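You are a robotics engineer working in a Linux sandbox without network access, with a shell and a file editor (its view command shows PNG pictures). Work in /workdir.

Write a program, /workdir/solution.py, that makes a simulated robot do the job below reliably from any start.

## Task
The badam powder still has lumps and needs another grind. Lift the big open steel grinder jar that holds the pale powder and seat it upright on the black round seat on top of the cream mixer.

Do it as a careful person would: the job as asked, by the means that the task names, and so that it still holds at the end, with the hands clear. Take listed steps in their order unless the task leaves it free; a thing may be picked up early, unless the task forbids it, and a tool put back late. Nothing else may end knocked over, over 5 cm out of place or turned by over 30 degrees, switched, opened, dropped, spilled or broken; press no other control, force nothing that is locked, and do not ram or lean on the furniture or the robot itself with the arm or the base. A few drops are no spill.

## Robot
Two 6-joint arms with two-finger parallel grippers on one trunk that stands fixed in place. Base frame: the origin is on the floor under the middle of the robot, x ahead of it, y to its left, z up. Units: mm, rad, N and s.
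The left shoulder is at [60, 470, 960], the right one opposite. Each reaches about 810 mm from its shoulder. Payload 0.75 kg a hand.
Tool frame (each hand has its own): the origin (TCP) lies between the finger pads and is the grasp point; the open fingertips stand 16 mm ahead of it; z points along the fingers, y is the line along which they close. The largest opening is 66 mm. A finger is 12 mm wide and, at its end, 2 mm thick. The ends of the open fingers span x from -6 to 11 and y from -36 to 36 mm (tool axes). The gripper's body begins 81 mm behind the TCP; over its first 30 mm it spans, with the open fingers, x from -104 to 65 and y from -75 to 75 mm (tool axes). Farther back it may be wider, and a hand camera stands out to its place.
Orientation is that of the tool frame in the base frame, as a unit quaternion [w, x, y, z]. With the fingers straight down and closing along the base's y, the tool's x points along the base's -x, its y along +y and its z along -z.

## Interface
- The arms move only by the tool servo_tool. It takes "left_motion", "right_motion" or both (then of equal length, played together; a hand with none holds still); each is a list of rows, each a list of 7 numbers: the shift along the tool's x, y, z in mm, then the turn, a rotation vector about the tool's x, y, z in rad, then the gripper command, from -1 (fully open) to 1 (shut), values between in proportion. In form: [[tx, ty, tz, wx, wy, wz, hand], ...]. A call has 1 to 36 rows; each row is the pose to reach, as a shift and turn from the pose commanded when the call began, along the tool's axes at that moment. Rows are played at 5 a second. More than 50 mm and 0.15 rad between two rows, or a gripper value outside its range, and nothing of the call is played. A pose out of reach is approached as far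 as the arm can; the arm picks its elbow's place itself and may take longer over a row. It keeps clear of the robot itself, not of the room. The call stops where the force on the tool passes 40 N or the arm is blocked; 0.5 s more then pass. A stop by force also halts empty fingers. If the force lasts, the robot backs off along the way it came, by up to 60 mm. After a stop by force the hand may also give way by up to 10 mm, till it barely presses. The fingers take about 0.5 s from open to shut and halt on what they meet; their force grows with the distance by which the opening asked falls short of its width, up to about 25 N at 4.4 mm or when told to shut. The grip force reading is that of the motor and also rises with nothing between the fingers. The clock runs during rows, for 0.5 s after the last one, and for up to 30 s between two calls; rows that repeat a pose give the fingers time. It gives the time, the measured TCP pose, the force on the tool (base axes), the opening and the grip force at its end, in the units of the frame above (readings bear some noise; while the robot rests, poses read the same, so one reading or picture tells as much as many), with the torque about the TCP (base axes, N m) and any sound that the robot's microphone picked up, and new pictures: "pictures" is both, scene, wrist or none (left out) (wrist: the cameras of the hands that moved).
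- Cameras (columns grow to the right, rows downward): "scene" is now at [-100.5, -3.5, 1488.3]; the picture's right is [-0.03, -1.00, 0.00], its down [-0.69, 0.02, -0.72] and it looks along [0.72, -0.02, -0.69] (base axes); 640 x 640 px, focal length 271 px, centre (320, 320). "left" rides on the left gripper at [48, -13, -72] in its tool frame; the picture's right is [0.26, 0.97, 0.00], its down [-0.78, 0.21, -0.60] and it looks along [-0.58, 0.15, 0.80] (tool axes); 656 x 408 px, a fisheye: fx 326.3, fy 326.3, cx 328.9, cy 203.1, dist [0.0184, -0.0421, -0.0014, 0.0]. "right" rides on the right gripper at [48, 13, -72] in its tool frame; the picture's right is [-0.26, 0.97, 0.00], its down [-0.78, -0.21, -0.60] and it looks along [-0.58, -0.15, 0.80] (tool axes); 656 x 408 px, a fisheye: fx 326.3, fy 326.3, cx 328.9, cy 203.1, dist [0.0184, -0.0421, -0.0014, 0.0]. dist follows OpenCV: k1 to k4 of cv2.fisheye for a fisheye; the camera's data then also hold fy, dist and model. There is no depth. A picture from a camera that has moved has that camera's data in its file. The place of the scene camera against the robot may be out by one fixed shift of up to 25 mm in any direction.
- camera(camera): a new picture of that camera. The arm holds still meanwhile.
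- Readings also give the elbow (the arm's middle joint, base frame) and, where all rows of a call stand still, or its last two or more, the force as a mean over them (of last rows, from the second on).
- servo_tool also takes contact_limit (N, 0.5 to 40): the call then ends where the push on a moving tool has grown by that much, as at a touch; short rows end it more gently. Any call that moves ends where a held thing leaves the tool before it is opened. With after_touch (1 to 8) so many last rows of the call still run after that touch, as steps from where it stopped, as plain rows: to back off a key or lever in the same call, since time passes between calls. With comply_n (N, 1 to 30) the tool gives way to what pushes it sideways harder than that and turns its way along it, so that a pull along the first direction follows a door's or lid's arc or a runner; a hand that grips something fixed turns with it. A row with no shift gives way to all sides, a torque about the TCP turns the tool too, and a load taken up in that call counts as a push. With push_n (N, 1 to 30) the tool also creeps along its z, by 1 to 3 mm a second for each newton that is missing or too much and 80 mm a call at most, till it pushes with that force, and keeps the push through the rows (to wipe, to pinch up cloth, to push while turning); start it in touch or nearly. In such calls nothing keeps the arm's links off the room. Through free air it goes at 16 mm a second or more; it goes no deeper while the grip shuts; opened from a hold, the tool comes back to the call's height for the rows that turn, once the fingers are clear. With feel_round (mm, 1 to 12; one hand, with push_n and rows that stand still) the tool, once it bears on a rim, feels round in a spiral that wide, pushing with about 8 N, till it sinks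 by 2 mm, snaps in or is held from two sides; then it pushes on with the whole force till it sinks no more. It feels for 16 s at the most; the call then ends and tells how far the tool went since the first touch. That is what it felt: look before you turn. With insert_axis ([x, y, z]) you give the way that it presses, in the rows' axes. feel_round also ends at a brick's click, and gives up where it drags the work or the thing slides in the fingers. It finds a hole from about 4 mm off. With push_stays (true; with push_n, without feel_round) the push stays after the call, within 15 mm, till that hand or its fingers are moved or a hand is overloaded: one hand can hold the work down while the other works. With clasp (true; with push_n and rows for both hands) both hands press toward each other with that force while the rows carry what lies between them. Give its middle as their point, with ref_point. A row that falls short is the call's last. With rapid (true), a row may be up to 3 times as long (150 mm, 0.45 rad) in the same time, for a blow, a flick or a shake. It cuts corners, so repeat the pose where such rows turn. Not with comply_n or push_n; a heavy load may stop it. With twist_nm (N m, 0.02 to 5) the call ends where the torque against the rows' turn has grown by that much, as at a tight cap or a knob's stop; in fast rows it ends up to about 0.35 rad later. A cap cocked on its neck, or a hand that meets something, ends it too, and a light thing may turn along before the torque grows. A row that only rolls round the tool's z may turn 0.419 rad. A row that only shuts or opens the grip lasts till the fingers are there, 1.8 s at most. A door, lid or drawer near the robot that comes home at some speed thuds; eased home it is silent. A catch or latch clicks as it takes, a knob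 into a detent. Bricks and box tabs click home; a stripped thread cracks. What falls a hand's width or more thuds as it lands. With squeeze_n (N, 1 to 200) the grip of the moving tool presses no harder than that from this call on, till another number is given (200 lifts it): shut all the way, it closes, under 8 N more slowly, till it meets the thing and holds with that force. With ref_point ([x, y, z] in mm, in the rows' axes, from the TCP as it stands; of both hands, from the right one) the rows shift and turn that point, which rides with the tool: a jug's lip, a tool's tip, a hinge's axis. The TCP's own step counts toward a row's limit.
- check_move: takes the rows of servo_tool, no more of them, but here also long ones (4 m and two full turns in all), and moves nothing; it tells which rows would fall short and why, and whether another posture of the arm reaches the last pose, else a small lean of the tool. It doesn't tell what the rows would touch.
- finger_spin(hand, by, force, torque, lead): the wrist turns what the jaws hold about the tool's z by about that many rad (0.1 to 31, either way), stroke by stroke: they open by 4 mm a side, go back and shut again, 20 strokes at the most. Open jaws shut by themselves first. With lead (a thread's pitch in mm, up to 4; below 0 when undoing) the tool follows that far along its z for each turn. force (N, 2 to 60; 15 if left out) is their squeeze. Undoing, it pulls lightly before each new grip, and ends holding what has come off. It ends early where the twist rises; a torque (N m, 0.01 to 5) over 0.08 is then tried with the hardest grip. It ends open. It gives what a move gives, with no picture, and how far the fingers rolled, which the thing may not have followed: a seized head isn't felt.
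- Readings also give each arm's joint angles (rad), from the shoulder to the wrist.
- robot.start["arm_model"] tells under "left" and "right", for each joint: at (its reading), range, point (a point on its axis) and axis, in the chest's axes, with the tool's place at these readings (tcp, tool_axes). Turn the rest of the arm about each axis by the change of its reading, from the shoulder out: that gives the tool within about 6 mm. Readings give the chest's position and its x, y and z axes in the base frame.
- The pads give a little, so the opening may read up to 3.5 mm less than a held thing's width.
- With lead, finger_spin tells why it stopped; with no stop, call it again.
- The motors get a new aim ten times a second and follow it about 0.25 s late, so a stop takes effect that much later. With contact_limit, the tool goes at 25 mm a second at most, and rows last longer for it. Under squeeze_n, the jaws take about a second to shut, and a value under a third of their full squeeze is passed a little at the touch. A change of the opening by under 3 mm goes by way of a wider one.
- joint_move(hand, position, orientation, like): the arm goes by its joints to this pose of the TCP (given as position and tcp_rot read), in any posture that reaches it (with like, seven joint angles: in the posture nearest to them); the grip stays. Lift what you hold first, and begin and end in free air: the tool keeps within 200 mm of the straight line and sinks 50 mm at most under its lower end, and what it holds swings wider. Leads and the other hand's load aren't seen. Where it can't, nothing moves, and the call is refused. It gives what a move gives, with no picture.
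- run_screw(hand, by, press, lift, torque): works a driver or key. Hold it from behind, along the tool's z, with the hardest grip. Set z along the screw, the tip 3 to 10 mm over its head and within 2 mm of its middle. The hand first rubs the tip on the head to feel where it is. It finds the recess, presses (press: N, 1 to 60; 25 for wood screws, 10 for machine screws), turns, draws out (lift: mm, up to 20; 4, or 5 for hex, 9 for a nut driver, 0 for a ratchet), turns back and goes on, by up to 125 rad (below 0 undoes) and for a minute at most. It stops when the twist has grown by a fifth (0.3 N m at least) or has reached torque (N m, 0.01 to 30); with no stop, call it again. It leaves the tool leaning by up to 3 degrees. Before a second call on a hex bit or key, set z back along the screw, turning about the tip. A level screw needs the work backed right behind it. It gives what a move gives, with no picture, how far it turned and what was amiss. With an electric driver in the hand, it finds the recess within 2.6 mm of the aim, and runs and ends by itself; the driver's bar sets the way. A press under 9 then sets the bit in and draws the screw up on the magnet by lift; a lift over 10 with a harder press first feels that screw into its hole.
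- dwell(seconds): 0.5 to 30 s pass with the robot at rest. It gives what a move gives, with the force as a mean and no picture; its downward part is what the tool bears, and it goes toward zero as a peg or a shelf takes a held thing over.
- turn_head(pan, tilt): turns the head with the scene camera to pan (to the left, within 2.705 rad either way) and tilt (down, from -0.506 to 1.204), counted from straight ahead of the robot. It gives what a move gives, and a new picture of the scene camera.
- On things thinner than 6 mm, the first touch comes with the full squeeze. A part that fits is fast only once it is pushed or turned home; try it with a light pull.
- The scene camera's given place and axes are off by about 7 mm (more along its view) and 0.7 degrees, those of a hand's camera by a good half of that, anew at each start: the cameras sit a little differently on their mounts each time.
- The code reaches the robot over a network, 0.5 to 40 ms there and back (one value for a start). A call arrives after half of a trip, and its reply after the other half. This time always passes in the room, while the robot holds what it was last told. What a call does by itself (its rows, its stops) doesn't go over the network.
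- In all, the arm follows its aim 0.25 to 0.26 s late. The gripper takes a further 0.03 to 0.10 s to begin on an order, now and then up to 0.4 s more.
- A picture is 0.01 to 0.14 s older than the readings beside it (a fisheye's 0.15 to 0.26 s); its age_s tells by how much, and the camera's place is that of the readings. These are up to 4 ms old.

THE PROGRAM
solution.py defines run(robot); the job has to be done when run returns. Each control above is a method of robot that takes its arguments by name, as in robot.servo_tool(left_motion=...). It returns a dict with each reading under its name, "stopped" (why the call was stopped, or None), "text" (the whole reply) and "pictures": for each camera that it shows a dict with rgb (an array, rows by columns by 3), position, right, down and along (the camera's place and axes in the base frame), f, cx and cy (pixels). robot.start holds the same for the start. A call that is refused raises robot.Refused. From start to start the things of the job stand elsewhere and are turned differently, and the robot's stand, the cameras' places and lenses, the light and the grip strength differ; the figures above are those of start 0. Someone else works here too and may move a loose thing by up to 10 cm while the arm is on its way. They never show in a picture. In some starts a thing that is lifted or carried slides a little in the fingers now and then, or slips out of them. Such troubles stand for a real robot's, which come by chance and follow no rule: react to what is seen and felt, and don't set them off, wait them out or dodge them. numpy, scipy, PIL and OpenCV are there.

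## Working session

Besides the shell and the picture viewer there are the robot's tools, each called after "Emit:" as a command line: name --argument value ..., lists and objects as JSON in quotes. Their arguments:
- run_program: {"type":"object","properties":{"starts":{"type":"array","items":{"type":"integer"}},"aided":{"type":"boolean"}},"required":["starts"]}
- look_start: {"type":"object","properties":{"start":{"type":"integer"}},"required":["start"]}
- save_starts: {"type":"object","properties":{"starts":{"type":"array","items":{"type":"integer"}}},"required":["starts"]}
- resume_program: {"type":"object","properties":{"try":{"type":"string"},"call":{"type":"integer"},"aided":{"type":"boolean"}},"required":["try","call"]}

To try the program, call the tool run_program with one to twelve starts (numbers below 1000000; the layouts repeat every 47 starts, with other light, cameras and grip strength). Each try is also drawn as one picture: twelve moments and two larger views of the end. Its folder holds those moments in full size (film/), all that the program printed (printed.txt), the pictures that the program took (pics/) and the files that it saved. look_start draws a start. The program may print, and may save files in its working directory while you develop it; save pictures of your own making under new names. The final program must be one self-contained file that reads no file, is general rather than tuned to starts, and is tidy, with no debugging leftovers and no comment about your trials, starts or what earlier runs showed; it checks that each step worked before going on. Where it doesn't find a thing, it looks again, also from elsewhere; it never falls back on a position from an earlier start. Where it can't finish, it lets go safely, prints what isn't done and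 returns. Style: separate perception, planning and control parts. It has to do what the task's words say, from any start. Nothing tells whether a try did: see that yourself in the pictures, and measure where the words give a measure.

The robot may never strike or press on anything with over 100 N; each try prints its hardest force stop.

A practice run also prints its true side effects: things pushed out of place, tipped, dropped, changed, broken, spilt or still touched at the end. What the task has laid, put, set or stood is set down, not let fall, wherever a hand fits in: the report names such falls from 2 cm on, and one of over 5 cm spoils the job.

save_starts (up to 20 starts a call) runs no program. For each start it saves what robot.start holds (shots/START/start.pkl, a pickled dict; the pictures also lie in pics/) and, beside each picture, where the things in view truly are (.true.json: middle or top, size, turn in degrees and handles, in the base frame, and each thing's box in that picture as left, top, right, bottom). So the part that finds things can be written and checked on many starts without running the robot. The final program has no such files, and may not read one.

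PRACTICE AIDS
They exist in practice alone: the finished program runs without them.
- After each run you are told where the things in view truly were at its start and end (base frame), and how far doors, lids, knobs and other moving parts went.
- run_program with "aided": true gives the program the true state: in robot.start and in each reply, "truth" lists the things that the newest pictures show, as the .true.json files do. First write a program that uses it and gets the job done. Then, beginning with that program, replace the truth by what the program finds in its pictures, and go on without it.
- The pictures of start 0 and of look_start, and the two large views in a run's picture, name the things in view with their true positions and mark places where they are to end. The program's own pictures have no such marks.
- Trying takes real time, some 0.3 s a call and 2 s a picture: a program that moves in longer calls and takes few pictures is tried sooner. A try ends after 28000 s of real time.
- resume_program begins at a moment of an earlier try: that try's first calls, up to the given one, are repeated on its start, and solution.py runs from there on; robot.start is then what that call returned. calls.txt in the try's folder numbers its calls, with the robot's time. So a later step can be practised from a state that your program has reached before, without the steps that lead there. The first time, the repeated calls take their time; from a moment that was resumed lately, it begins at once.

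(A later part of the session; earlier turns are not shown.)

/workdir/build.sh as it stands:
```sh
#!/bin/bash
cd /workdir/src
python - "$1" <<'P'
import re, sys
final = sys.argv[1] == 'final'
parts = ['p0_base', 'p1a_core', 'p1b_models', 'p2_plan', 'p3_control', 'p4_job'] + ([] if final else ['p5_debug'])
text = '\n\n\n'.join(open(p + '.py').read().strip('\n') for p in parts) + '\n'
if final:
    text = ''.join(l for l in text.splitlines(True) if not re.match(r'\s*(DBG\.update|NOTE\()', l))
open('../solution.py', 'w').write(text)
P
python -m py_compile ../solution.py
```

```bash
cd /workdir; sed -e "s/'//g" -e 's/  */ /g' -e 's/(left hand): the force.*//' -e 's/{met[^}]*}//' runs/034_start21/full.txt | grep -v -E '^ [0-9]+ r ' | sed -n '28,150p' | cut -c1-170
```

```text
 35 l t84 [ 548.2 272.5 1090.9] F [ -1. 1. -10.] w 4.6 | T [575.2 216.1 969. ] yaw -171 tilt 1 
39 t91 jar Body([581.6 217.9 970.8] tilt [1.1 1. ]) Body([574.5 224.1 970.3] tilt [ 0.6 -0.2]) 22.0  | T [575.2 216.1 970. ] yaw -171 tilt 1
 40 l t95 [ 551.6 272.5 1068.1] F [14. -7. -3.] w 4.8 | T [577.2 215.7 945. ] yaw -172 tilt 1 
 41 l t96 [ 550.7 273.4 1069.7] F [-13. 4. -21.] w 4.8 | T [576.2 218.1 946. ] yaw -171 tilt 1 
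42 t96 jar Body([581. 221.2 945.9] tilt [-0.4 -0.6]) Body([580.6 221.4 946.1] tilt [ 0. -0.7]) 22.1  | T [576.2 218.1 946. ] yaw -171 tilt 1
 43 l t99 [ 551.4 274. 1070.8] F [-12. 3. -20.] w 4.8 | T [576.2 217.7 948. ] yaw -172 tilt 1 
44 t99 jar Body([580.4 220.6 947.1] tilt [ 0.3 -0.9]) Body([581.2 220.9 947.9] tilt [ 0.1 -0.6]) 21.3  | T [576.2 217.7 948. ] yaw -172 tilt 1
 45 l t102 [ 552.1 274.2 1069.1] F [ 22. -11. 0.] w 4.8 | T [577.2 217.7 946. ] yaw -172 tilt 0 
 46 l t103 [ 551.2 273. 1061.6] F [ 1. -0. -4.] w 4.8 | T [575.3 217.2 938. ] yaw -173 tilt 1 stopped in row 3 
47 t103 jar Body([580.5 222.2 941.2] tilt [-0.5 -0.7]) Body([579.5 220.8 937.3] tilt [-0.7 -1.1]) 24.8  | T [575.3 217.2 937. ] yaw -173 tilt 1
 48 l t105 [ 548.1 274.1 1044.6] F [-5. 3. -7.] w 3.9 | T [576. 221.1 918. ] yaw -169 tilt 2 stopped in row 4 
48 t105 in turns 5 {} | T [576. 221.1 918. ] yaw -169 tilt 2
 49 l t107 [ 545.3 274.6 1036.3] F [-0. 0. -1.] w 3.1 | T [575.8 221. 911. ] yaw -167 tilt 1 stopped in row 5 
49 t107 turns done True {} | T [575.8 221. 911. ] yaw -167 tilt 1
49 t107 in turns 6 {} | T [575.8 221. 911. ] yaw -167 tilt 1
 50 l t109 [ 542.6 275.5 1040.8] F [20. -9. 1.] w 3.1 | T [573.8 222. 916. ] yaw -167 tilt 2 
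 51 l t111 [ 544. 275.1 1039.2] F [ 10. -6. -10.] w 3.2 | T [575.8 222. 914. ] yaw -167 tilt 2 
 52 l t112 [ 545.1 274.6 1036.8] F [ 8. -6. -7.] w 3.4 | T [575.8 221. 912. ] yaw -167 tilt 2 
 53 l t114 [ 546.7 277.1 1035. ] F [16. -7. 0.] w 3.4 | T [576.8 223. 911. ] yaw -167 tilt 1 
 54 l t116 [ 547.9 275. 1035.5] F [ 23. -10. 3.] w 3.8 | T [577. 220.1 911. ] yaw -169 tilt 1 
 55 l t118 [ 547.8 274.7 1034.8] F [ 23. -10. 5.] w 3.9 | T [577. 219.1 911. ] yaw -169 tilt 1 
 56 l t120 [ 548.1 274. 1035.3] F [ 23. -11. 2.] w 4.1 | T [577.1 218.6 911. ] yaw -170 tilt 1 
 57 l t122 [ 549.4 274.5 1034.6] F [13. -6. 0.] w 4.2 | T [577.1 218.6 911. ] yaw -170 tilt 1 
 58 l t124 [ 549.3 274.3 1034.9] F [ 22. -10. -0.] w 4.2 | T [577.1 218.6 911. ] yaw -170 tilt 1 
 59 l t126 [ 549.7 274.9 1034.6] F [ 24. -11. 8.] w 4.3 | T [577.1 218.6 911. ] yaw -170 tilt 1 
 60 l t128 [ 550.7 274.4 1035.3] F [16. -8. -2.] w 4.5 | T [577.2 218.1 911. ] yaw -171 tilt 1 
 61 l t130 [ 551.5 275.4 1034.7] F [14. -6. 2.] w 4.6 | T [578.2 219.1 911. ] yaw -171 tilt 0 
61 t130 turns done False {} | T [578.2 219.1 911. ] yaw -171 tilt 0
 62 l t131 [ 552.4 275.3 1034.3] F [ 4. -3. -4.] w 4.9 | T [578.2 218.7 910. ] yaw -172 tilt 0 
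63 t131 jar Body([582.6 220.5 910.4] tilt [-0.1 0.1]) Body([585.3 222.4 915.4] tilt [0.6 0.9]) 20.8  | T [578.2 218.7 910. ] yaw -172 tilt 0
 64 l t134 [ 552.8 276.3 1034.4] F [ 3. -4. 1.] w 5.0 | T [578.2 218.7 911. ] yaw -172 tilt 0 
65 t134 jar Body([582.5 220.4 910.8] tilt [0.1 0.2]) Body([583.1 221. 910.8] tilt [0.2 0.4]) 20.9  | T [578.2 218.7 911. ] yaw -172 tilt 0
65 t134 lower True {} | T [578.2 218.7 911. ] yaw -172 tilt 0
 66 l t138 [ 543.1 284.7 1091.8] F [21. -8. 3.] w 3.9 | T [574.8 230. 965. ] yaw -167 tilt 3 
 67 l t141 [ 557.4 290.4 1090.5] F [-10. 4. -19.] w 3.9 | T [574.5 230.1 962. ] yaw 178 tilt 3 
71 t147 jar Body([584.1 232.9 965.8] tilt [0. 3.7]) Body([571.7 229.5 968.8] tilt [-0.1 -0. ]) 16.3  | T [575.5 230.1 964. ] yaw 178 tilt 4
 72 l t150 [ 563.6 281.8 1075. ] F [ 24. -10. 4.] w 3.9 | T [577.5 221.1 947. ] yaw 178 tilt 0 
73 t150 jar Body([581.3 225.2 947. ] tilt [-0.4 -0.5]) Body([581.6 223.8 946.8] tilt [-0.2 -0.1]) 16.8  | T [577.5 221.1 947. ] yaw 178 tilt 0
 74 l t153 [ 560.6 282.6 1059.7] F [-10. 4. -10.] w 3.5 | T [576.5 224. 930. ] yaw 180 tilt 1 stopped in row 3 
74 t153 in turns 6 {} | T [576.5 224. 930. ] yaw 180 tilt 1
 75 l t155 [ 558.9 282.3 1055.4] F [19. -8. -5.] w 3.5 | T [576.5 223.5 925. ] yaw -179 tilt 2 
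 76 l t157 [ 560. 282.4 1049.4] F [ 12. -4. -10.] w 3.5 | T [577.5 223.5 919. ] yaw -179 tilt 2 
 77 l t158 [ 559.4 282. 1047.3] F [ 4. -2. 0.] w 3.4 | T [577.5 223. 917. ] yaw -180 tilt 2 stopped in row 3 
77 t158 turns done True {} | T [577.5 223. 917. ] yaw -180 tilt 2
77 t158 in turns 5 {} | T [577.5 223. 917. ] yaw -180 tilt 2
 78 l t159 [ 558.1 281.7 1046.2] F [ 3. -2. 1.] w 3.4 | T [576.5 222. 916. ] yaw -180 tilt 2 stopped in row 4 
78 t159 turns done True {} | T [576.5 222. 916. ] yaw -180 tilt 2
78 t159 in turns 5 {} | T [576.5 222. 916. ] yaw -180 tilt 2
 79 l t161 [ 556.1 281.2 1045.1] F [18. -7. -3.] w 3.4 | T [574.5 222. 915. ] yaw -180 tilt 3 
 80 l t163 [ 557.3 282.8 1042.5] F [ -2. 1. -10.] w 3.2 | T [575.5 223. 913. ] yaw 180 tilt 3 
 81 l t165 [ 555.7 282.4 1043.1] F [ 7. -3. -10.] w 3.2 | T [574.5 223. 913. ] yaw -180 tilt 3 
 82 l t167 [ 558.8 283.7 1041.9] F [15. -6. 3.] w 3.2 | T [576.5 224. 913. ] yaw 180 tilt 2 
 83 l t169 [ 556.8 282.9 1043. ] F [14. -7. -4.] w 3.4 | T [575.5 223. 913. ] yaw -180 tilt 3 
 84 l t170 [ 559.7 284. 1042.1] F [10. -2. 1.] w 3.4 | T [577.5 224. 913. ] yaw 180 tilt 2 
 85 l t172 [ 559.5 284.8 1041.7] F [ 26. -10. 2.] w 3.4 | T [577.5 224. 913. ] yaw 180 tilt 2 
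 86 l t174 [ 560.3 284.6 1041.8] F [ 5. 0. -2.] w 3.4 | T [577.5 224. 913. ] yaw 180 tilt 2 
 87 l t176 [ 561.6 285. 1041.8] F [18. -4. 10.] w 3.5 | T [578.5 224. 913. ] yaw 180 tilt 1 
 88 l t178 [ 559.9 286.2 1040.9] F [-2. 1. -8.] w 3.4 | T [577.5 225. 913. ] yaw -180 tilt 2 
88 t178 turns done False {} | T [577.5 225. 913. ] yaw -180 tilt 2
89 t178 jar Body([584. 226.3 913.3] tilt [1. 1.6]) Body([576.9 229.4 912.2] tilt [ 0.1 -1.1]) 16.0  | T [577.5 225. 913. ] yaw -180 tilt 2
 90 l t181 [ 561.2 287.2 1040.2] F [-3. 3. 1.] w 2.9 | T [578.5 226. 912. ] yaw -180 tilt 2 
91 t181 jar Body([584.3 226.2 912.8] tilt [1.6 1.4]) Body([581.8 230.2 911.4] tilt [-0.1 -0.4]) 15.0  | T [578.5 226. 912. ] yaw -180 tilt 2
91 t181 lower False {} | T [578.5 226. 912. ] yaw -180 tilt 2
 92 l t184 [ 559. 287.5 1079.4] F [ 4. -2. -1.] w 3.5 | T [577.5 232.4 945. ] yaw -177 tilt 4 stopped in row 7 
92 t184 in turns 4 {} | T [577.5 232.4 945. ] yaw -177 tilt 4
 93 l t186 [ 562.7 284.9 1080.5] F [ -3. 1. -16.] w 3.5 | T [582.5 227.9 947. ] yaw -178 tilt 4 
 94 l t188 [ 562.6 284.5 1074. ] F [ -2. -1. -11.] w 3.5 | T [581.5 227.9 941. ] yaw -178 tilt 3 
 95 l t190 [ 560.4 283.6 1076.6] F [ -4. 0. -19.] w 3.5 | T [579.5 227.9 943. ] yaw -178 tilt 4 
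 96 l t192 [ 560.6 284. 1071. ] F [-18. 6. -22.] w 3.5 | T [578.5 227.9 938. ] yaw -178 tilt 3 
 97 l t194 [ 558.2 285.5 1084.7] F [13. -6. -8.] w 3.5 | T [576.5 228.9 951. ] yaw -178 tilt 3 
 98 l t196 [ 558.6 284.4 1084.3] F [ 0. -1. -10.] w 3.5 | T [577.5 227.9 951. ] yaw -178 tilt 3 
 99 l t197 [ 555.9 284.4 1089.7] F [ 4. -2. -13.] w 3.5 | T [574.5 227.9 956. ] yaw -178 tilt 3 
 100 l t199 [ 555.8 283.7 1085.2] F [ 27. -10. 4.] w 3.5 | T [574.5 226.9 952. ] yaw -178 tilt 3 
100 t199 turns done False {} | T [574.5 226.9 952. ] yaw -178 tilt 3
 101 l t200 [ 554. 281.2 1072.9] F [-18. 6. -15.] w 3.5 | T [571.5 225.4 939. ] yaw -177 tilt 4 stopped in row 3 
101 t200 in turns 6 {} | T [571.5 225.4 939. ] yaw -177 tilt 4
 102 l t202 [ 553.1 281.7 1074.6] F [ -3. 1. -16.] w 3.5 | T [570.5 226.4 941. ] yaw -177 tilt 4 
 103 l t204 [ 552.9 280.5 1075. ] F [ 8. -4. -6.] w 3.5 | T [572.4 225.3 941. ] yaw -175 tilt 4 
 104 l t205 [ 551.2 280. 1072.2] F [ 4. -2. 1.] w 3.5 | T [569.4 225.3 938. ] yaw -175 tilt 4 stopped in row 3 
104 t205 turns done True {} | T [569.4 225.3 938. ] yaw -175 tilt 4
104 t205 in turns 6 {} | T [569.4 225.3 938. ] yaw -175 tilt 4
 105 l t206 [ 551.1 282.6 1070.4] F [11. -4. 5.] w 3.2 | T [570.4 226.3 937. ] yaw -175 tilt 3 stopped in row 3 
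105 t206 turns done True {} | T [570.4 226.3 937. ] yaw -175 tilt 3
105 t206 TROUBLE the left arm is held up (stopped in row 3 
 107 l t211 [ 549. 278.8 1071.1] F [-11. 4. -10.] w 3.2 | T [568.4 223.3 937. ] yaw -175 tilt 3 stopped in row 5 
107 t211 in turns 6 {} | T [568.4 223.3 937. ] yaw -175 tilt 3
 108 l t212 [ 547.5 281.8 1072.6] F [ 9. -2. 4.] w 3.2 | T [567.4 227.3 938. ] yaw -175 tilt 4 stopped in row 4 
108 t212 turns done True {} | T [567.4 227.3 938. ] yaw -175 tilt 4
108 t212 in turns 6 {} | T [567.4 227.3 938. ] yaw -175 tilt 4
 109 l t214 [ 543.6 281.1 1089.6] F [ -3. 2. -12.] w 3.4 | T [565.4 226.8 956. ] yaw -174 tilt 3 
 110 l t216 [ 544.6 282.1 1086.4] F [ 7. -2. -6.] w 3.4 | T [566.4 227.8 952. ] yaw -174 tilt 4 
 111 l t218 [ 539.8 282.5 1093.6] F [-9. 2. -8.] w 3.4 | T [561.4 227.8 960. ] yaw -174 tilt 3 stopped in row 6 
111 t218 turns done True {} | T [561.4 227.8 960. ] yaw -174 tilt 3
111 t218 in turns 6 {} | T [561.4 227.8 960. ] yaw -174 tilt 3
 112 l t220 [ 538.4 283.3 1087.1] F [-8. 3. -8.] w 3.4 | T [558.4 228.8 953. ] yaw -174 tilt 4 stopped in row 7 
112 t220 turns done True {} | T [558.4 228.8 953. ] yaw -174 tilt 4
112 t220 TROUBLE the left arm is held up (stopped in row 7 
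 113 l t221 [ 536.4 281.6 1067.4] F [-27. 9. -21.] w 2.8 | T [556.4 225.3 935. ] yaw -175 tilt 2 stopped in row 3 
113 t221 in turns 6 {} | T [556.4 225.3 935. ] yaw -175 tilt 2
 114 l t223 [ 533.1 284.5 1084.2] F [22. -9. 4.] w 3.4 | T [555.4 229.8 950. ] yaw -174 tilt 4 
 115 l t225 [ 533.7 284. 1084.5] F [ 1. -2. -12.] w 3.4 | T [556.4 229.8 950. ] yaw -174 tilt 4 
 116 l t227 [ 532.3 284.6 1091.2] F [ 1. -2. -10.] w 3.4 | T [555.4 229.8 957. ] yaw -174 tilt 4 
 117 l t229 [ 532.9 283.4 1090.3] F [19. -8. 3.] w 3.4 | T [556.4 228.8 956. ] yaw -174 tilt 4 
 118 l t231 [ 530. 284.7 1101.1] F [-11. 3. -18.] w 3.4 | T [554.4 229.8 967. ] yaw -174 tilt 4 
 119 l t233 [ 531.3 284.7 1098.1] F [19. -9. 4.] w 3.4 | T [556.4 229.8 965. ] yaw -174 tilt 4 
 120 l t235 [ 528.8 285. 1106.1] F [ -2. 0. -14.] w 3.4 | T [554.4 229.8 973. ] yaw -174 tilt 5 
 121 l t237 [ 530.8 285.3 1101.8] F [12. -5. -4.] w 3.4 | T [556.4 229.8 968. ] yaw -174 tilt 5 
 122 l t239 [ 526.1 287. 1118. ] F [16. -9. 3.] w 3.4 | T [553.4 230.8 986. ] yaw -174 tilt 6 
 123 l t241 [ 522.5 281.6 1105.2] F [ 3. -1. -9.] w 4.3 | T [549.3 231.2 962. ] yaw -173 tilt 7 
 124 l t242 [ 520.8 285.2 1117.6] F [ 21. -10. 6.] w 4.3 | T [549.3 234.2 975. ] yaw -173 tilt 7 
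 125 l t244 [ 514.7 276. 1104.3] F [ 5. -2. -8.] w 4.3 | T [540.3 225.2 961. ] yaw -173 tilt 7 
125 t244 turns done False {} | T [540.3 225.2 961. ] yaw -173 tilt 7
 126 l t249 [ 374. 186.5 1102.3] F [ 6. -7. -5.] w 4.2 | T [398.3 133.2 961. ] yaw -173 tilt 5 
 127 l t254 [374.7 184.2 906.3] F [ 7. -7. -6.] w 4.1 | T [398.4 127.8 765. ] yaw -174 tilt 5 
 128 l t255 [373.6 186.5 902.4] F [-3. 2. -9.] w 3.5 | T [396.4 127.3 763. ] yaw -175 tilt 3 
 129 l t258 [379.1 184.8 895.2] F [ 6. -7. 11.] w 3.4 | T [399.4 122.3 760. ] yaw -175 tilt 0 
 130 l t260 [379. 185. 895.2] F [ 5. -3. 10.] w 3.5 | T [399.4 122.3 760. ] yaw -175 tilt 0 
 131 l t262 [378.9 184.6 895.2] F [-0. 0. -2.] w 65.7 | T [399.4 122.3 760. ] yaw -175 tilt 0 
 132 l t265 [362.9 194.9 959.8] F [-4. 4. -5.] w 65.7 | T [399.4 122.3 760. ] yaw -175 tilt 0 
 133 l t268 [ 287.1 349.8 1106.9] F [-6. 2. -9.] w 65.7 | T [399.4 122.3 760. ] yaw -175 tilt 0 
137 t275 TROUBLE the jars skirt is not seen where it should be  | T [399.4 122.3 760. ] yaw -175 tilt 0
141 t283 TROUBLE the jars skirt is not seen where it should be  | T [399.4 122.3 760. ] yaw -175 tilt 0
 144 l t291 [ 304.1 210.3 1065.2] F [ 3. -4. 3.] w 65.7 | T [399.4 122.3 760. ] yaw -175 tilt 0 
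```

```bash
cd /workdir && sed -i 's/^FORCE=3/FORCE=0/' src/p5_debug.py && ./build.sh
```

```text
(no output)
```

Emit:
run_program --starts '[68,155,147,67,158,150,74,159]' --aided true

```text
start 68: the program ran to its end; ended at 328 s after 167 calls; force stops 44, the hardest at 40 N; side effects: jar is still touched; jar does not stay where it was left; picture: runs/035_start68/film.png
truly, at the start (base frame, mm): big grinder jar middle [598.0, -60.0, 833.0], turned 118.0 degrees; mixer jar seat top [580.0, 220.0, 910.0], turned 90.0 degrees; storage jar lid middle [410.0, -720.0, 879.0], turned 95.0 degrees; spice pot lid middle [405.0, -610.0, 844.0], turned 90.0 degrees; storage jar lid middle [415.0, -850.0, 879.0], turned 105.0 degrees; storage jar middle [410.0, -720.0, 821.0], turned 95.0 degrees; spice pot middle [405.0, -610.0, 804.0], turned 90.0 degrees; storage jar middle [415.0, -850.0, 821.0], turned 105.0 degrees; steel milk jug middle [416.0, -441.0, 828.0], turned -120.0 degrees; cardamom bowl middle [525.0, -615.0, 774.0], turned 90.0 degrees; mixer motor coupler middle [580.0, 220.0, 932.0], turned to -0.0 degrees (shut 0.0, open 360.0); pistachio bowl middle [560.0, -720.0, 777.0], turned 90.0 degrees; husk bowl middle [565.0, -825.0, 774.0], turned 90.0 degrees; almond bowl middle [635.0, -620.0, 783.0], turned 90.0 degrees; mixer grinder middle [582.0, 220.0, 847.0], turned 90.0 degrees
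truly, at the end (base frame, mm): big grinder jar middle [551.0, 227.0, 1005.0], turned 160.0 degrees; big grinder jar lid pin middle [488.0, 245.0, 1073.0], slid to -0.0 (shut 0.0, open 3.0); mixer motor coupler middle [580.0, 220.0, 932.0], turned to -0.0 degrees (shut 0.0, open 360.0); mixer seat pin middle [512.0, 220.0, 910.0], slid to -0.0 (shut 0.0, open 3.0); mixer grinder middle [582.0, 220.0, 847.0], turned 90.0 degrees; steel milk jug middle [416.0, -441.0, 828.0], turned -120.0 degrees; small grinder jar lid middle [780.0, 444.0, 884.0], turned 125.0 degrees; mixer grinder cord middle [501.0, 468.0, 784.0]; flour sieve middle [415.0, -285.0, 784.0], turned 90.0 degrees; mixer grinder plug middle [550.0, 608.0, 930.0], turned 0.0 degrees; socket switch middle [650.0, 610.0, 930.0], turned to 9.0 degrees (shut -9.0, open 9.0); spice pot lid middle [405.0, -610.0, 844.0], turned 90.0 degrees; dial middle [830.0, 275.0, 808.0], turned to 0.0 degrees (shut 0.0, open 355.0); small grinder jar middle [778.0, 447.0, 815.0], turned 125.0 degrees; kitchen timer middle [830.0, 275.0, 777.0], turned 80.0 degrees; spice pot middle [405.0, -610.0, 804.0], turned 90.0 degrees
truly, parts that move: mixer motor coupler turns from 0 (shut) to 360 (open) degrees: -0 at the start, -0 to -0 on the way, -0 at the end; mixer seat pin slides from 0 (shut) to 3 (open) mm: -0 at the start, -0 to 1.6 on the way, -0 at the end; mixer speed dial turns from 0 (shut) to 120 (open) degrees: 0 at the start, 0 to 0 on the way, 0 at the end; big grinder jar lid pin slides from 0 (shut) to 3 (open) mm: -0 at the start, -0 to -0 on the way, -0 at the end; dial turns from 0 (shut) to 355 (open) degrees: 0 at the start, 0 to 0 on the way, 0 at the end; socket switch turns from -9 (shut) to 9 (open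) degrees: 9 at the start, 9 to 9 on the way, 9 at the end
the commanded pose is now the measured one).
Starting over: the left arm is held up (stopped in row 7 (left hand): the force on the tool passed its limit at 40 N (the readings are from after the stop); the commanded pose is now the measured one).
Starting over: the left arm is held up (stopped in row 3 (left hand): the force on the tool passed its limit at 40 N (the readings are from after the stop); the commanded pose is now the measured one).
Starting over: the left arm is held up (stopped in row 5 (left hand): the force on the tool passed its limit at 40 N (the readings are from after the stop); the commanded pose is now the measured one).
Starting over: the left arm is held up (stopped in row 4 (left hand): the force on the tool passed its limit at 40 N (the readings are from after the stop); the commanded pose is now the measured one).
Starting over: the left arm is held up (stopped in row 5 (left hand): the force on the tool passed its limit at 40 N (the readings are from after the stop); the commanded pose is now the measured one).
Starting over: the left arm is held up (stopped in row 4 (left hand): the force on the tool passed its limit at 40 N (the readings are from after the stop); the commanded pose is now the measured one).
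Starting over: the left arm is held up (stopped in row 5 (left hand): the force on the tool passed its limit at 40 N (the readings are from after the stop); the commanded pose is now the measured one).
Starting over: the left arm is held up (stopped in row 6 (left hand): the force on the tool passed its limit at 40 N (the readings are from after the stop); the commanded pose is now the measured one).
Starting over: the left arm is held up (stopped in row 8 (left hand): the force on the tool passed its limit at 40 N (the readings are from after the stop); the commanded pose is now the measured one).
Starting over: the left arm is held up (stopped in row 5 (left hand): the force on the tool passed its limit at 40 N (the readings are from after the stop); the commanded pose is now the measured one).
Not done: the jar is not seated on the mixer, since the left arm is held up (stopped in row 5 (left hand): the force on the tool passed its limit at 40 N (the readings are from after the stop); the commanded pose is now the measured one), and then the left arm is held up (stopped in row 7 (left hand): the force on the tool passed its limit at 40 N (the readings are from after the stop); the commanded pose is now the measured one).

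start 155: the program ran to its end; ended at 120 s after 53 calls; force stops 0; side effects: none; picture: runs/035_start155/film.png
truly, at the start (base frame, mm): big grinder jar middle [518.0, -6.0, 833.0], turned 85.0 degrees; mixer jar seat top [580.0, 220.0, 910.0], turned 90.0 degrees; mixer seat pin middle [512.0, 220.0, 910.0], slid to -0.0 (shut 0.0, open 3.0); mixer motor coupler middle [580.0, 220.0, 932.0], turned to -0.0 degrees (shut 0.0, open 360.0); mixer grinder middle [582.0, 220.0, 847.0], turned 90.0 degrees; flour sieve middle [415.0, -285.0, 784.0], turned 90.0 degrees; mixer grinder cord middle [501.0, 468.0, 784.0]; mixer grinder plug middle [550.0, 608.0, 930.0], turned 0.0 degrees
truly, at the end (base frame, mm): big grinder jar middle [554.0, 222.0, 983.0], turned 172.0 degrees; big grinder jar lid pin middle [491.0, 233.0, 1053.0], slid to -0.0 (shut 0.0, open 3.0); steel milk jug middle [416.0, -441.0, 828.0], turned -120.0 degrees; flour sieve middle [415.0, -285.0, 784.0], turned 90.0 degrees; spice pot lid middle [405.0, -610.0, 844.0], turned 90.0 degrees; mixer grinder plug middle [550.0, 608.0, 930.0], turned 0.0 degrees; mixer grinder cord middle [501.0, 468.0, 784.0]; mixer grinder middle [582.0, 220.0, 847.0], turned 90.0 degrees; spice pot middle [405.0, -610.0, 804.0], turned 90.0 degrees; storage jar lid middle [410.0, -720.0, 879.0], turned 95.0 degrees
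truly, parts that move: mixer seat pin slides from 0 (shut) to 3 (open) mm: -0 at the start, -0 to -0 on the way, -0 at the end; mixer motor coupler turns from 0 (shut) to 360 (open) degrees: -0 at the start, -5.2 to -0 on the way, -5.2 at the end; big grinder jar lid pin slides from 0 (shut) to 3 (open) mm: -0 at the start, -0 to -0 on the way, -0 at the end; dial turns from 0 (shut) to 355 (open) degrees: 0 at the start, 0 to 0 on the way, 0 at the end; socket switch turns from -9 (shut) to 9 (open) degrees: 9 at the start, 9 to 9 on the way, 9 at the end
The jar is seated on the mixer.

start 147: the program ran to its end; ended at 82 s after 37 calls; force stops 0; side effects: none; picture: runs/035_start147/film.png
truly, at the start (base frame, mm): big grinder jar middle [496.0, 38.0, 833.0], turned 58.0 degrees; mixer jar seat top [580.0, 270.0, 910.0], turned 90.0 degrees; spice pot lid middle [405.0, -560.0, 844.0], turned 90.0 degrees; storage jar lid middle [410.0, -670.0, 879.0], turned 95.0 degrees; steel milk jug middle [416.0, -391.0, 828.0], turned -120.0 degrees; mixer motor coupler middle [580.0, 270.0, 932.0], turned to -0.0 degrees (shut 0.0, open 360.0); spice pot middle [405.0, -560.0, 804.0], turned 90.0 degrees; storage jar middle [410.0, -670.0, 821.0], turned 95.0 degrees; storage jar lid middle [415.0, -800.0, 879.0], turned 105.0 degrees; mixer grinder middle [582.0, 270.0, 847.0], turned 90.0 degrees
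truly, at the end (base frame, mm): big grinder jar middle [589.0, 292.0, 983.0], turned 68.0 degrees; mixer seat pin middle [512.0, 270.0, 907.0], slid to 3.0 (shut 0.0, open 3.0); steel milk jug middle [416.0, -391.0, 828.0], turned -120.0 degrees; mixer motor coupler middle [580.0, 270.0, 932.0], turned to -0.0 degrees (shut 0.0, open 360.0); spice pot lid middle [405.0, -560.0, 844.0], turned 90.0 degrees; flour sieve middle [415.0, -235.0, 784.0], turned 90.0 degrees; spice pot middle [405.0, -560.0, 804.0], turned 90.0 degrees; mixer grinder middle [582.0, 270.0, 847.0], turned 90.0 degrees; storage jar lid middle [410.0, -670.0, 879.0], turned 95.0 degrees; mixer grinder cord middle [501.0, 518.0, 784.0]; mixer grinder plug middle [550.0, 658.0, 930.0], turned 0.0 degrees
truly, parts that move: mixer motor coupler turns from 0 (shut) to 360 (open) degrees: -0 at the start, -0 to -0 on the way, -0 at the end; mixer seat pin slides from 0 (shut) to 3 (open) mm: -0 at the start, -0 to 3 on the way, 3 at the end; socket switch turns from -9 (shut) to 9 (open) degrees: 9 at the start, 9 to 9 on the way, 9 at the end; dial turns from 0 (shut) to 355 (open) degrees: 0 at the start, 0 to 0 on the way, 0 at the end
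The jar is seated on the mixer.

start 67: the program ran to its end; ended at 120 s after 52 calls; force stops 0; side effects: none; picture: runs/035_start67/film.png
truly, at the start (base frame, mm): big grinder jar middle [556.0, -37.0, 833.0], turned 30.0 degrees; mixer jar seat top [580.0, 220.0, 910.0], turned 90.0 degrees; mixer seat pin middle [512.0, 220.0, 910.0], slid to -0.0 (shut 0.0, open 3.0); mixer motor coupler middle [580.0, 220.0, 932.0], turned to -0.0 degrees (shut 0.0, open 360.0); mixer grinder middle [582.0, 220.0, 847.0], turned 90.0 degrees; flour sieve middle [415.0, -285.0, 784.0], turned 90.0 degrees
truly, at the end (base frame, mm): big grinder jar middle [603.0, 230.0, 983.0], turned 25.0 degrees; mixer seat pin middle [512.0, 220.0, 907.0], slid to 3.0 (shut 0.0, open 3.0); steel milk jug middle [416.0, -441.0, 828.0], turned -120.0 degrees; flour sieve middle [415.0, -285.0, 784.0], turned 90.0 degrees; mixer motor coupler middle [580.0, 220.0, 932.0], turned to -0.0 degrees (shut 0.0, open 360.0); spice pot lid middle [405.0, -610.0, 844.0], turned 90.0 degrees; mixer grinder plug middle [550.0, 608.0, 930.0], turned 0.0 degrees; mixer grinder cord middle [501.0, 468.0, 784.0]; mixer grinder middle [582.0, 220.0, 847.0], turned 90.0 degrees; spice pot middle [405.0, -610.0, 804.0], turned 90.0 degrees; storage jar lid middle [410.0, -720.0, 879.0], turned 95.0 degrees
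truly, parts that move: mixer seat pin slides from 0 (shut) to 3 (open) mm: -0 at the start, -0 to 3 on the way, 3 at the end; mixer motor coupler turns from 0 (shut) to 360 (open) degrees: -0 at the start, -0 to -0 on the way, -0 at the end; socket switch turns from -9 (shut) to 9 (open) degrees: 9 at the start, 9 to 9 on the way, 9 at the end; dial turns from 0 (shut) to 355 (open) degrees: 0 at the start, 0 to 0 on the way, 0 at the end
The jar is seated on the mixer.

start 158: the program ran to its end; ended at 107 s after 50 calls; force stops 0; side effects: none; picture: runs/035_start158/film.png
truly, at the start (base frame, mm): big grinder jar middle [508.0, -25.0, 833.0], turned 30.0 degrees; mixer jar seat top [530.0, 220.0, 910.0], turned 90.0 degrees; mixer seat pin middle [462.0, 220.0, 910.0], slid to -0.0 (shut 0.0, open 3.0); mixer motor coupler middle [530.0, 220.0, 932.0], turned to -0.0 degrees (shut 0.0, open 360.0); mixer grinder middle [532.0, 220.0, 847.0], turned 90.0 degrees; flour sieve middle [365.0, -285.0, 784.0], turned 90.0 degrees; mixer grinder cord middle [451.0, 468.0, 784.0]; mixer grinder plug middle [500.0, 608.0, 930.0], turned 0.0 degrees
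truly, at the end (base frame, mm): big grinder jar middle [550.0, 239.0, 983.0], turned 45.0 degrees; mixer jar seat top [530.0, 220.0, 910.0], turned 90.0 degrees; mixer seat pin middle [462.0, 220.0, 907.0], slid to 3.0 (shut 0.0, open 3.0); steel milk jug middle [366.0, -441.0, 828.0], turned -120.0 degrees; mixer motor coupler middle [530.0, 220.0, 932.0], turned to 0.0 degrees (shut 0.0, open 360.0); flour sieve middle [365.0, -285.0, 784.0], turned 90.0 degrees; mixer grinder plug middle [500.0, 608.0, 930.0], turned 0.0 degrees; spice pot lid middle [355.0, -610.0, 844.0], turned 90.0 degrees; mixer grinder cord middle [451.0, 468.0, 784.0]; mixer grinder middle [532.0, 220.0, 847.0], turned 90.0 degrees; spice pot middle [355.0, -610.0, 804.0], turned 90.0 degrees; storage jar lid middle [360.0, -720.0, 879.0], turned 95.0 degrees; socket switch middle [600.0, 610.0, 930.0], turned to 9.0 degrees (shut -9.0, open 9.0)
truly, parts that move: mixer seat pin slides from 0 (shut) to 3 (open) mm: -0 at the start, -0 to 3 on the way, 3 at the end; mixer motor coupler turns from 0 (shut) to 360 (open) degrees: -0 at the start, -0 to -0 on the way, 0 at the end; socket switch turns from -9 (shut) to 9 (open) degrees: 9 at the start, 9 to 9 on the way, 9 at the end; dial turns from 0 (shut) to 355 (open) degrees: 0 at the start, 0 to 0 on the way, 0 at the end
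The jar is seated on the mixer.

start 150: the program ran to its end; ended at 118 s after 51 calls; force stops 0; side effects: none; picture: runs/035_start150/film.png
truly, at the start (base frame, mm): big grinder jar middle [546.0, 12.0, 833.0], turned 69.0 degrees; mixer jar seat top [530.0, 270.0, 910.0], turned 90.0 degrees; mixer seat pin middle [462.0, 270.0, 910.0], slid to -0.0 (shut 0.0, open 3.0); mixer motor coupler middle [530.0, 270.0, 932.0], turned to -0.0 degrees (shut 0.0, open 360.0); mixer grinder middle [532.0, 270.0, 847.0], turned 90.0 degrees; flour sieve middle [365.0, -235.0, 784.0], turned 90.0 degrees; mixer grinder cord middle [451.0, 518.0, 784.0]
truly, at the end (base frame, mm): big grinder jar middle [538.0, 296.0, 983.0], turned 75.0 degrees; steel milk jug middle [366.0, -391.0, 828.0], turned -120.0 degrees; mixer motor coupler middle [530.0, 270.0, 932.0], turned to 0.0 degrees (shut 0.0, open 360.0); spice pot lid middle [355.0, -560.0, 844.0], turned 90.0 degrees; flour sieve middle [365.0, -235.0, 784.0], turned 90.0 degrees; mixer grinder middle [532.0, 270.0, 847.0], turned 90.0 degrees; spice pot middle [355.0, -560.0, 804.0], turned 90.0 degrees; storage jar lid middle [360.0, -670.0, 879.0], turned 95.0 degrees; mixer grinder cord middle [451.0, 518.0, 784.0]; mixer grinder plug middle [500.0, 658.0, 930.0], turned 0.0 degrees; cardamom bowl middle [475.0, -565.0, 774.0], turned 90.0 degrees; storage jar middle [360.0, -670.0, 821.0], turned 95.0 degrees
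truly, parts that move: mixer seat pin slides from 0 (shut) to 3 (open) mm: -0 at the start, -0 to -0 on the way, -0 at the end; mixer motor coupler turns from 0 (shut) to 360 (open) degrees: -0 at the start, -0 to -0 on the way, 0 at the end; mixer speed dial turns from 0 (shut) to 120 (open) degrees: 0 at the start, 0 to 0 on the way, 0 at the end; dial turns from 0 (shut) to 355 (open) degrees: 0 at the start, 0 to 0 on the way, 0 at the end; socket switch turns from -9 (shut) to 9 (open) degrees: 9 at the start, 9 to 9 on the way, 9 at the end
The jar is seated on the mixer.

start 74: the program ran to its end; ended at 85 s after 38 calls; force stops 0; side effects: none; picture: runs/035_start74/film.png
truly, at the start (base frame, mm): big grinder jar middle [506.0, 64.0, 833.0], turned -162.0 degrees; mixer jar seat top [530.0, 270.0, 910.0], turned 90.0 degrees; mixer seat pin middle [462.0, 270.0, 910.0], slid to -0.0 (shut 0.0, open 3.0); mixer motor coupler middle [530.0, 270.0, 932.0], turned to -0.0 degrees (shut 0.0, open 360.0); big grinder jar lid pin middle [444.0, 46.0, 903.0], slid to -0.0 (shut 0.0, open 3.0); mixer grinder plug middle [500.0, 658.0, 930.0], turned 0.0 degrees; mixer grinder middle [532.0, 270.0, 847.0], turned 90.0 degrees; mixer grinder cord middle [451.0, 518.0, 784.0]; socket switch middle [600.0, 660.0, 930.0], turned to 9.0 degrees (shut -9.0, open 9.0); flour sieve middle [365.0, -235.0, 784.0], turned 90.0 degrees; small grinder jar lid middle [730.0, 494.0, 884.0], turned 125.0 degrees; small grinder jar middle [728.0, 497.0, 815.0], turned 125.0 degrees
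truly, at the end (base frame, mm): big grinder jar middle [504.0, 263.0, 983.0], turned -167.0 degrees; mixer jar seat top [530.0, 270.0, 910.0], turned 90.0 degrees; big grinder jar lid pin middle [441.0, 251.0, 1053.0], slid to -0.0 (shut 0.0, open 3.0); steel milk jug middle [366.0, -391.0, 828.0], turned -120.0 degrees; mixer motor coupler middle [530.0, 270.0, 932.0], turned to -0.0 degrees (shut 0.0, open 360.0); spice pot lid middle [355.0, -560.0, 844.0], turned 90.0 degrees; flour sieve middle [365.0, -235.0, 784.0], turned 90.0 degrees; mixer grinder middle [532.0, 270.0, 847.0], turned 90.0 degrees; spice pot middle [355.0, -560.0, 804.0], turned 90.0 degrees; storage jar lid middle [360.0, -670.0, 879.0], turned 95.0 degrees; mixer grinder cord middle [451.0, 518.0, 784.0]; mixer grinder plug middle [500.0, 658.0, 930.0], turned 0.0 degrees; cardamom bowl middle [475.0, -565.0, 774.0], turned 90.0 degrees; storage jar middle [360.0, -670.0, 821.0], turned 95.0 degrees
truly, parts that move: mixer seat pin slides from 0 (shut) to 3 (open) mm: -0 at the start, -0 to -0 on the way, -0 at the end; mixer motor coupler turns from 0 (shut) to 360 (open) degrees: -0 at the start, -0 to -0 on the way, -0 at the end; big grinder jar lid pin slides from 0 (shut) to 3 (open) mm: -0 at the start, -0 to -0 on the way, -0 at the end; socket switch turns from -9 (shut) to 9 (open) degrees: 9 at the start, 9 to 9 on the way, 9 at the end; dial turns from 0 (shut) to 355 (open) degrees: 0 at the start, 0 to 0 on the way, 0 at the end
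The jar is seated on the mixer.

start 159: the program ran to its end; ended at 117 s after 51 calls; force stops 0; side effects: none; picture: runs/035_start159/film.png
truly, at the start (base frame, mm): big grinder jar middle [617.0, -76.0, 833.0], turned -180.0 degrees; mixer jar seat top [580.0, 220.0, 910.0], turned 90.0 degrees; storage jar lid middle [410.0, -720.0, 879.0], turned 95.0 degrees; spice pot lid middle [405.0, -610.0, 844.0], turned 90.0 degrees; mixer seat pin middle [512.0, 220.0, 910.0], slid to -0.0 (shut 0.0, open 3.0); storage jar lid middle [415.0, -850.0, 879.0], turned 105.0 degrees; storage jar middle [410.0, -720.0, 821.0], turned 95.0 degrees; mixer motor coupler middle [580.0, 220.0, 932.0], turned to -0.0 degrees (shut 0.0, open 360.0); spice pot middle [405.0, -610.0, 804.0], turned 90.0 degrees; storage jar middle [415.0, -850.0, 821.0], turned 105.0 degrees; mixer grinder middle [582.0, 220.0, 847.0], turned 90.0 degrees; steel milk jug middle [416.0, -441.0, 828.0], turned -120.0 degrees; cardamom bowl middle [525.0, -615.0, 774.0], turned 90.0 degrees; pistachio bowl middle [560.0, -720.0, 777.0], turned 90.0 degrees; husk bowl middle [565.0, -825.0, 774.0], turned 90.0 degrees; mixer grinder cord middle [501.0, 468.0, 784.0]
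truly, at the end (base frame, mm): big grinder jar middle [559.0, 201.0, 983.0], turned -140.0 degrees; big grinder jar lid pin middle [508.0, 161.0, 1053.0], slid to -0.0 (shut 0.0, open 3.0); steel milk jug middle [416.0, -441.0, 828.0], turned -120.0 degrees; flour sieve middle [415.0, -285.0, 784.0], turned 90.0 degrees; spice pot lid middle [405.0, -610.0, 844.0], turned 90.0 degrees; mixer grinder plug middle [550.0, 608.0, 930.0], turned 0.0 degrees; mixer grinder cord middle [501.0, 468.0, 784.0]; spice pot middle [405.0, -610.0, 804.0], turned 90.0 degrees; mixer grinder middle [582.0, 220.0, 847.0], turned 90.0 degrees; storage jar lid middle [410.0, -720.0, 879.0], turned 95.0 degrees
truly, parts that move: mixer seat pin slides from 0 (shut) to 3 (open) mm: -0 at the start, -0 to -0 on the way, -0 at the end; mixer motor coupler turns from 0 (shut) to 360 (open) degrees: -0 at the start, -0 to -0 on the way, -0 at the end; big grinder jar lid pin slides from 0 (shut) to 3 (open) mm: -0 at the start, -0 to -0 on the way, -0 at the end; mixer speed dial turns from 0 (shut) to 120 (open) degrees: 0 at the start, 0 to 0 on the way, 0 at the end; dial turns from 0 (shut) to 355 (open) degrees: 0 at the start, 0 to 0 on the way, 0 at the end; socket switch turns from -9 (shut) to 9 (open) degrees: 9 at the start, 9 to 9 on the way, 9 at the end
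The jar is seated on the mixer.
```

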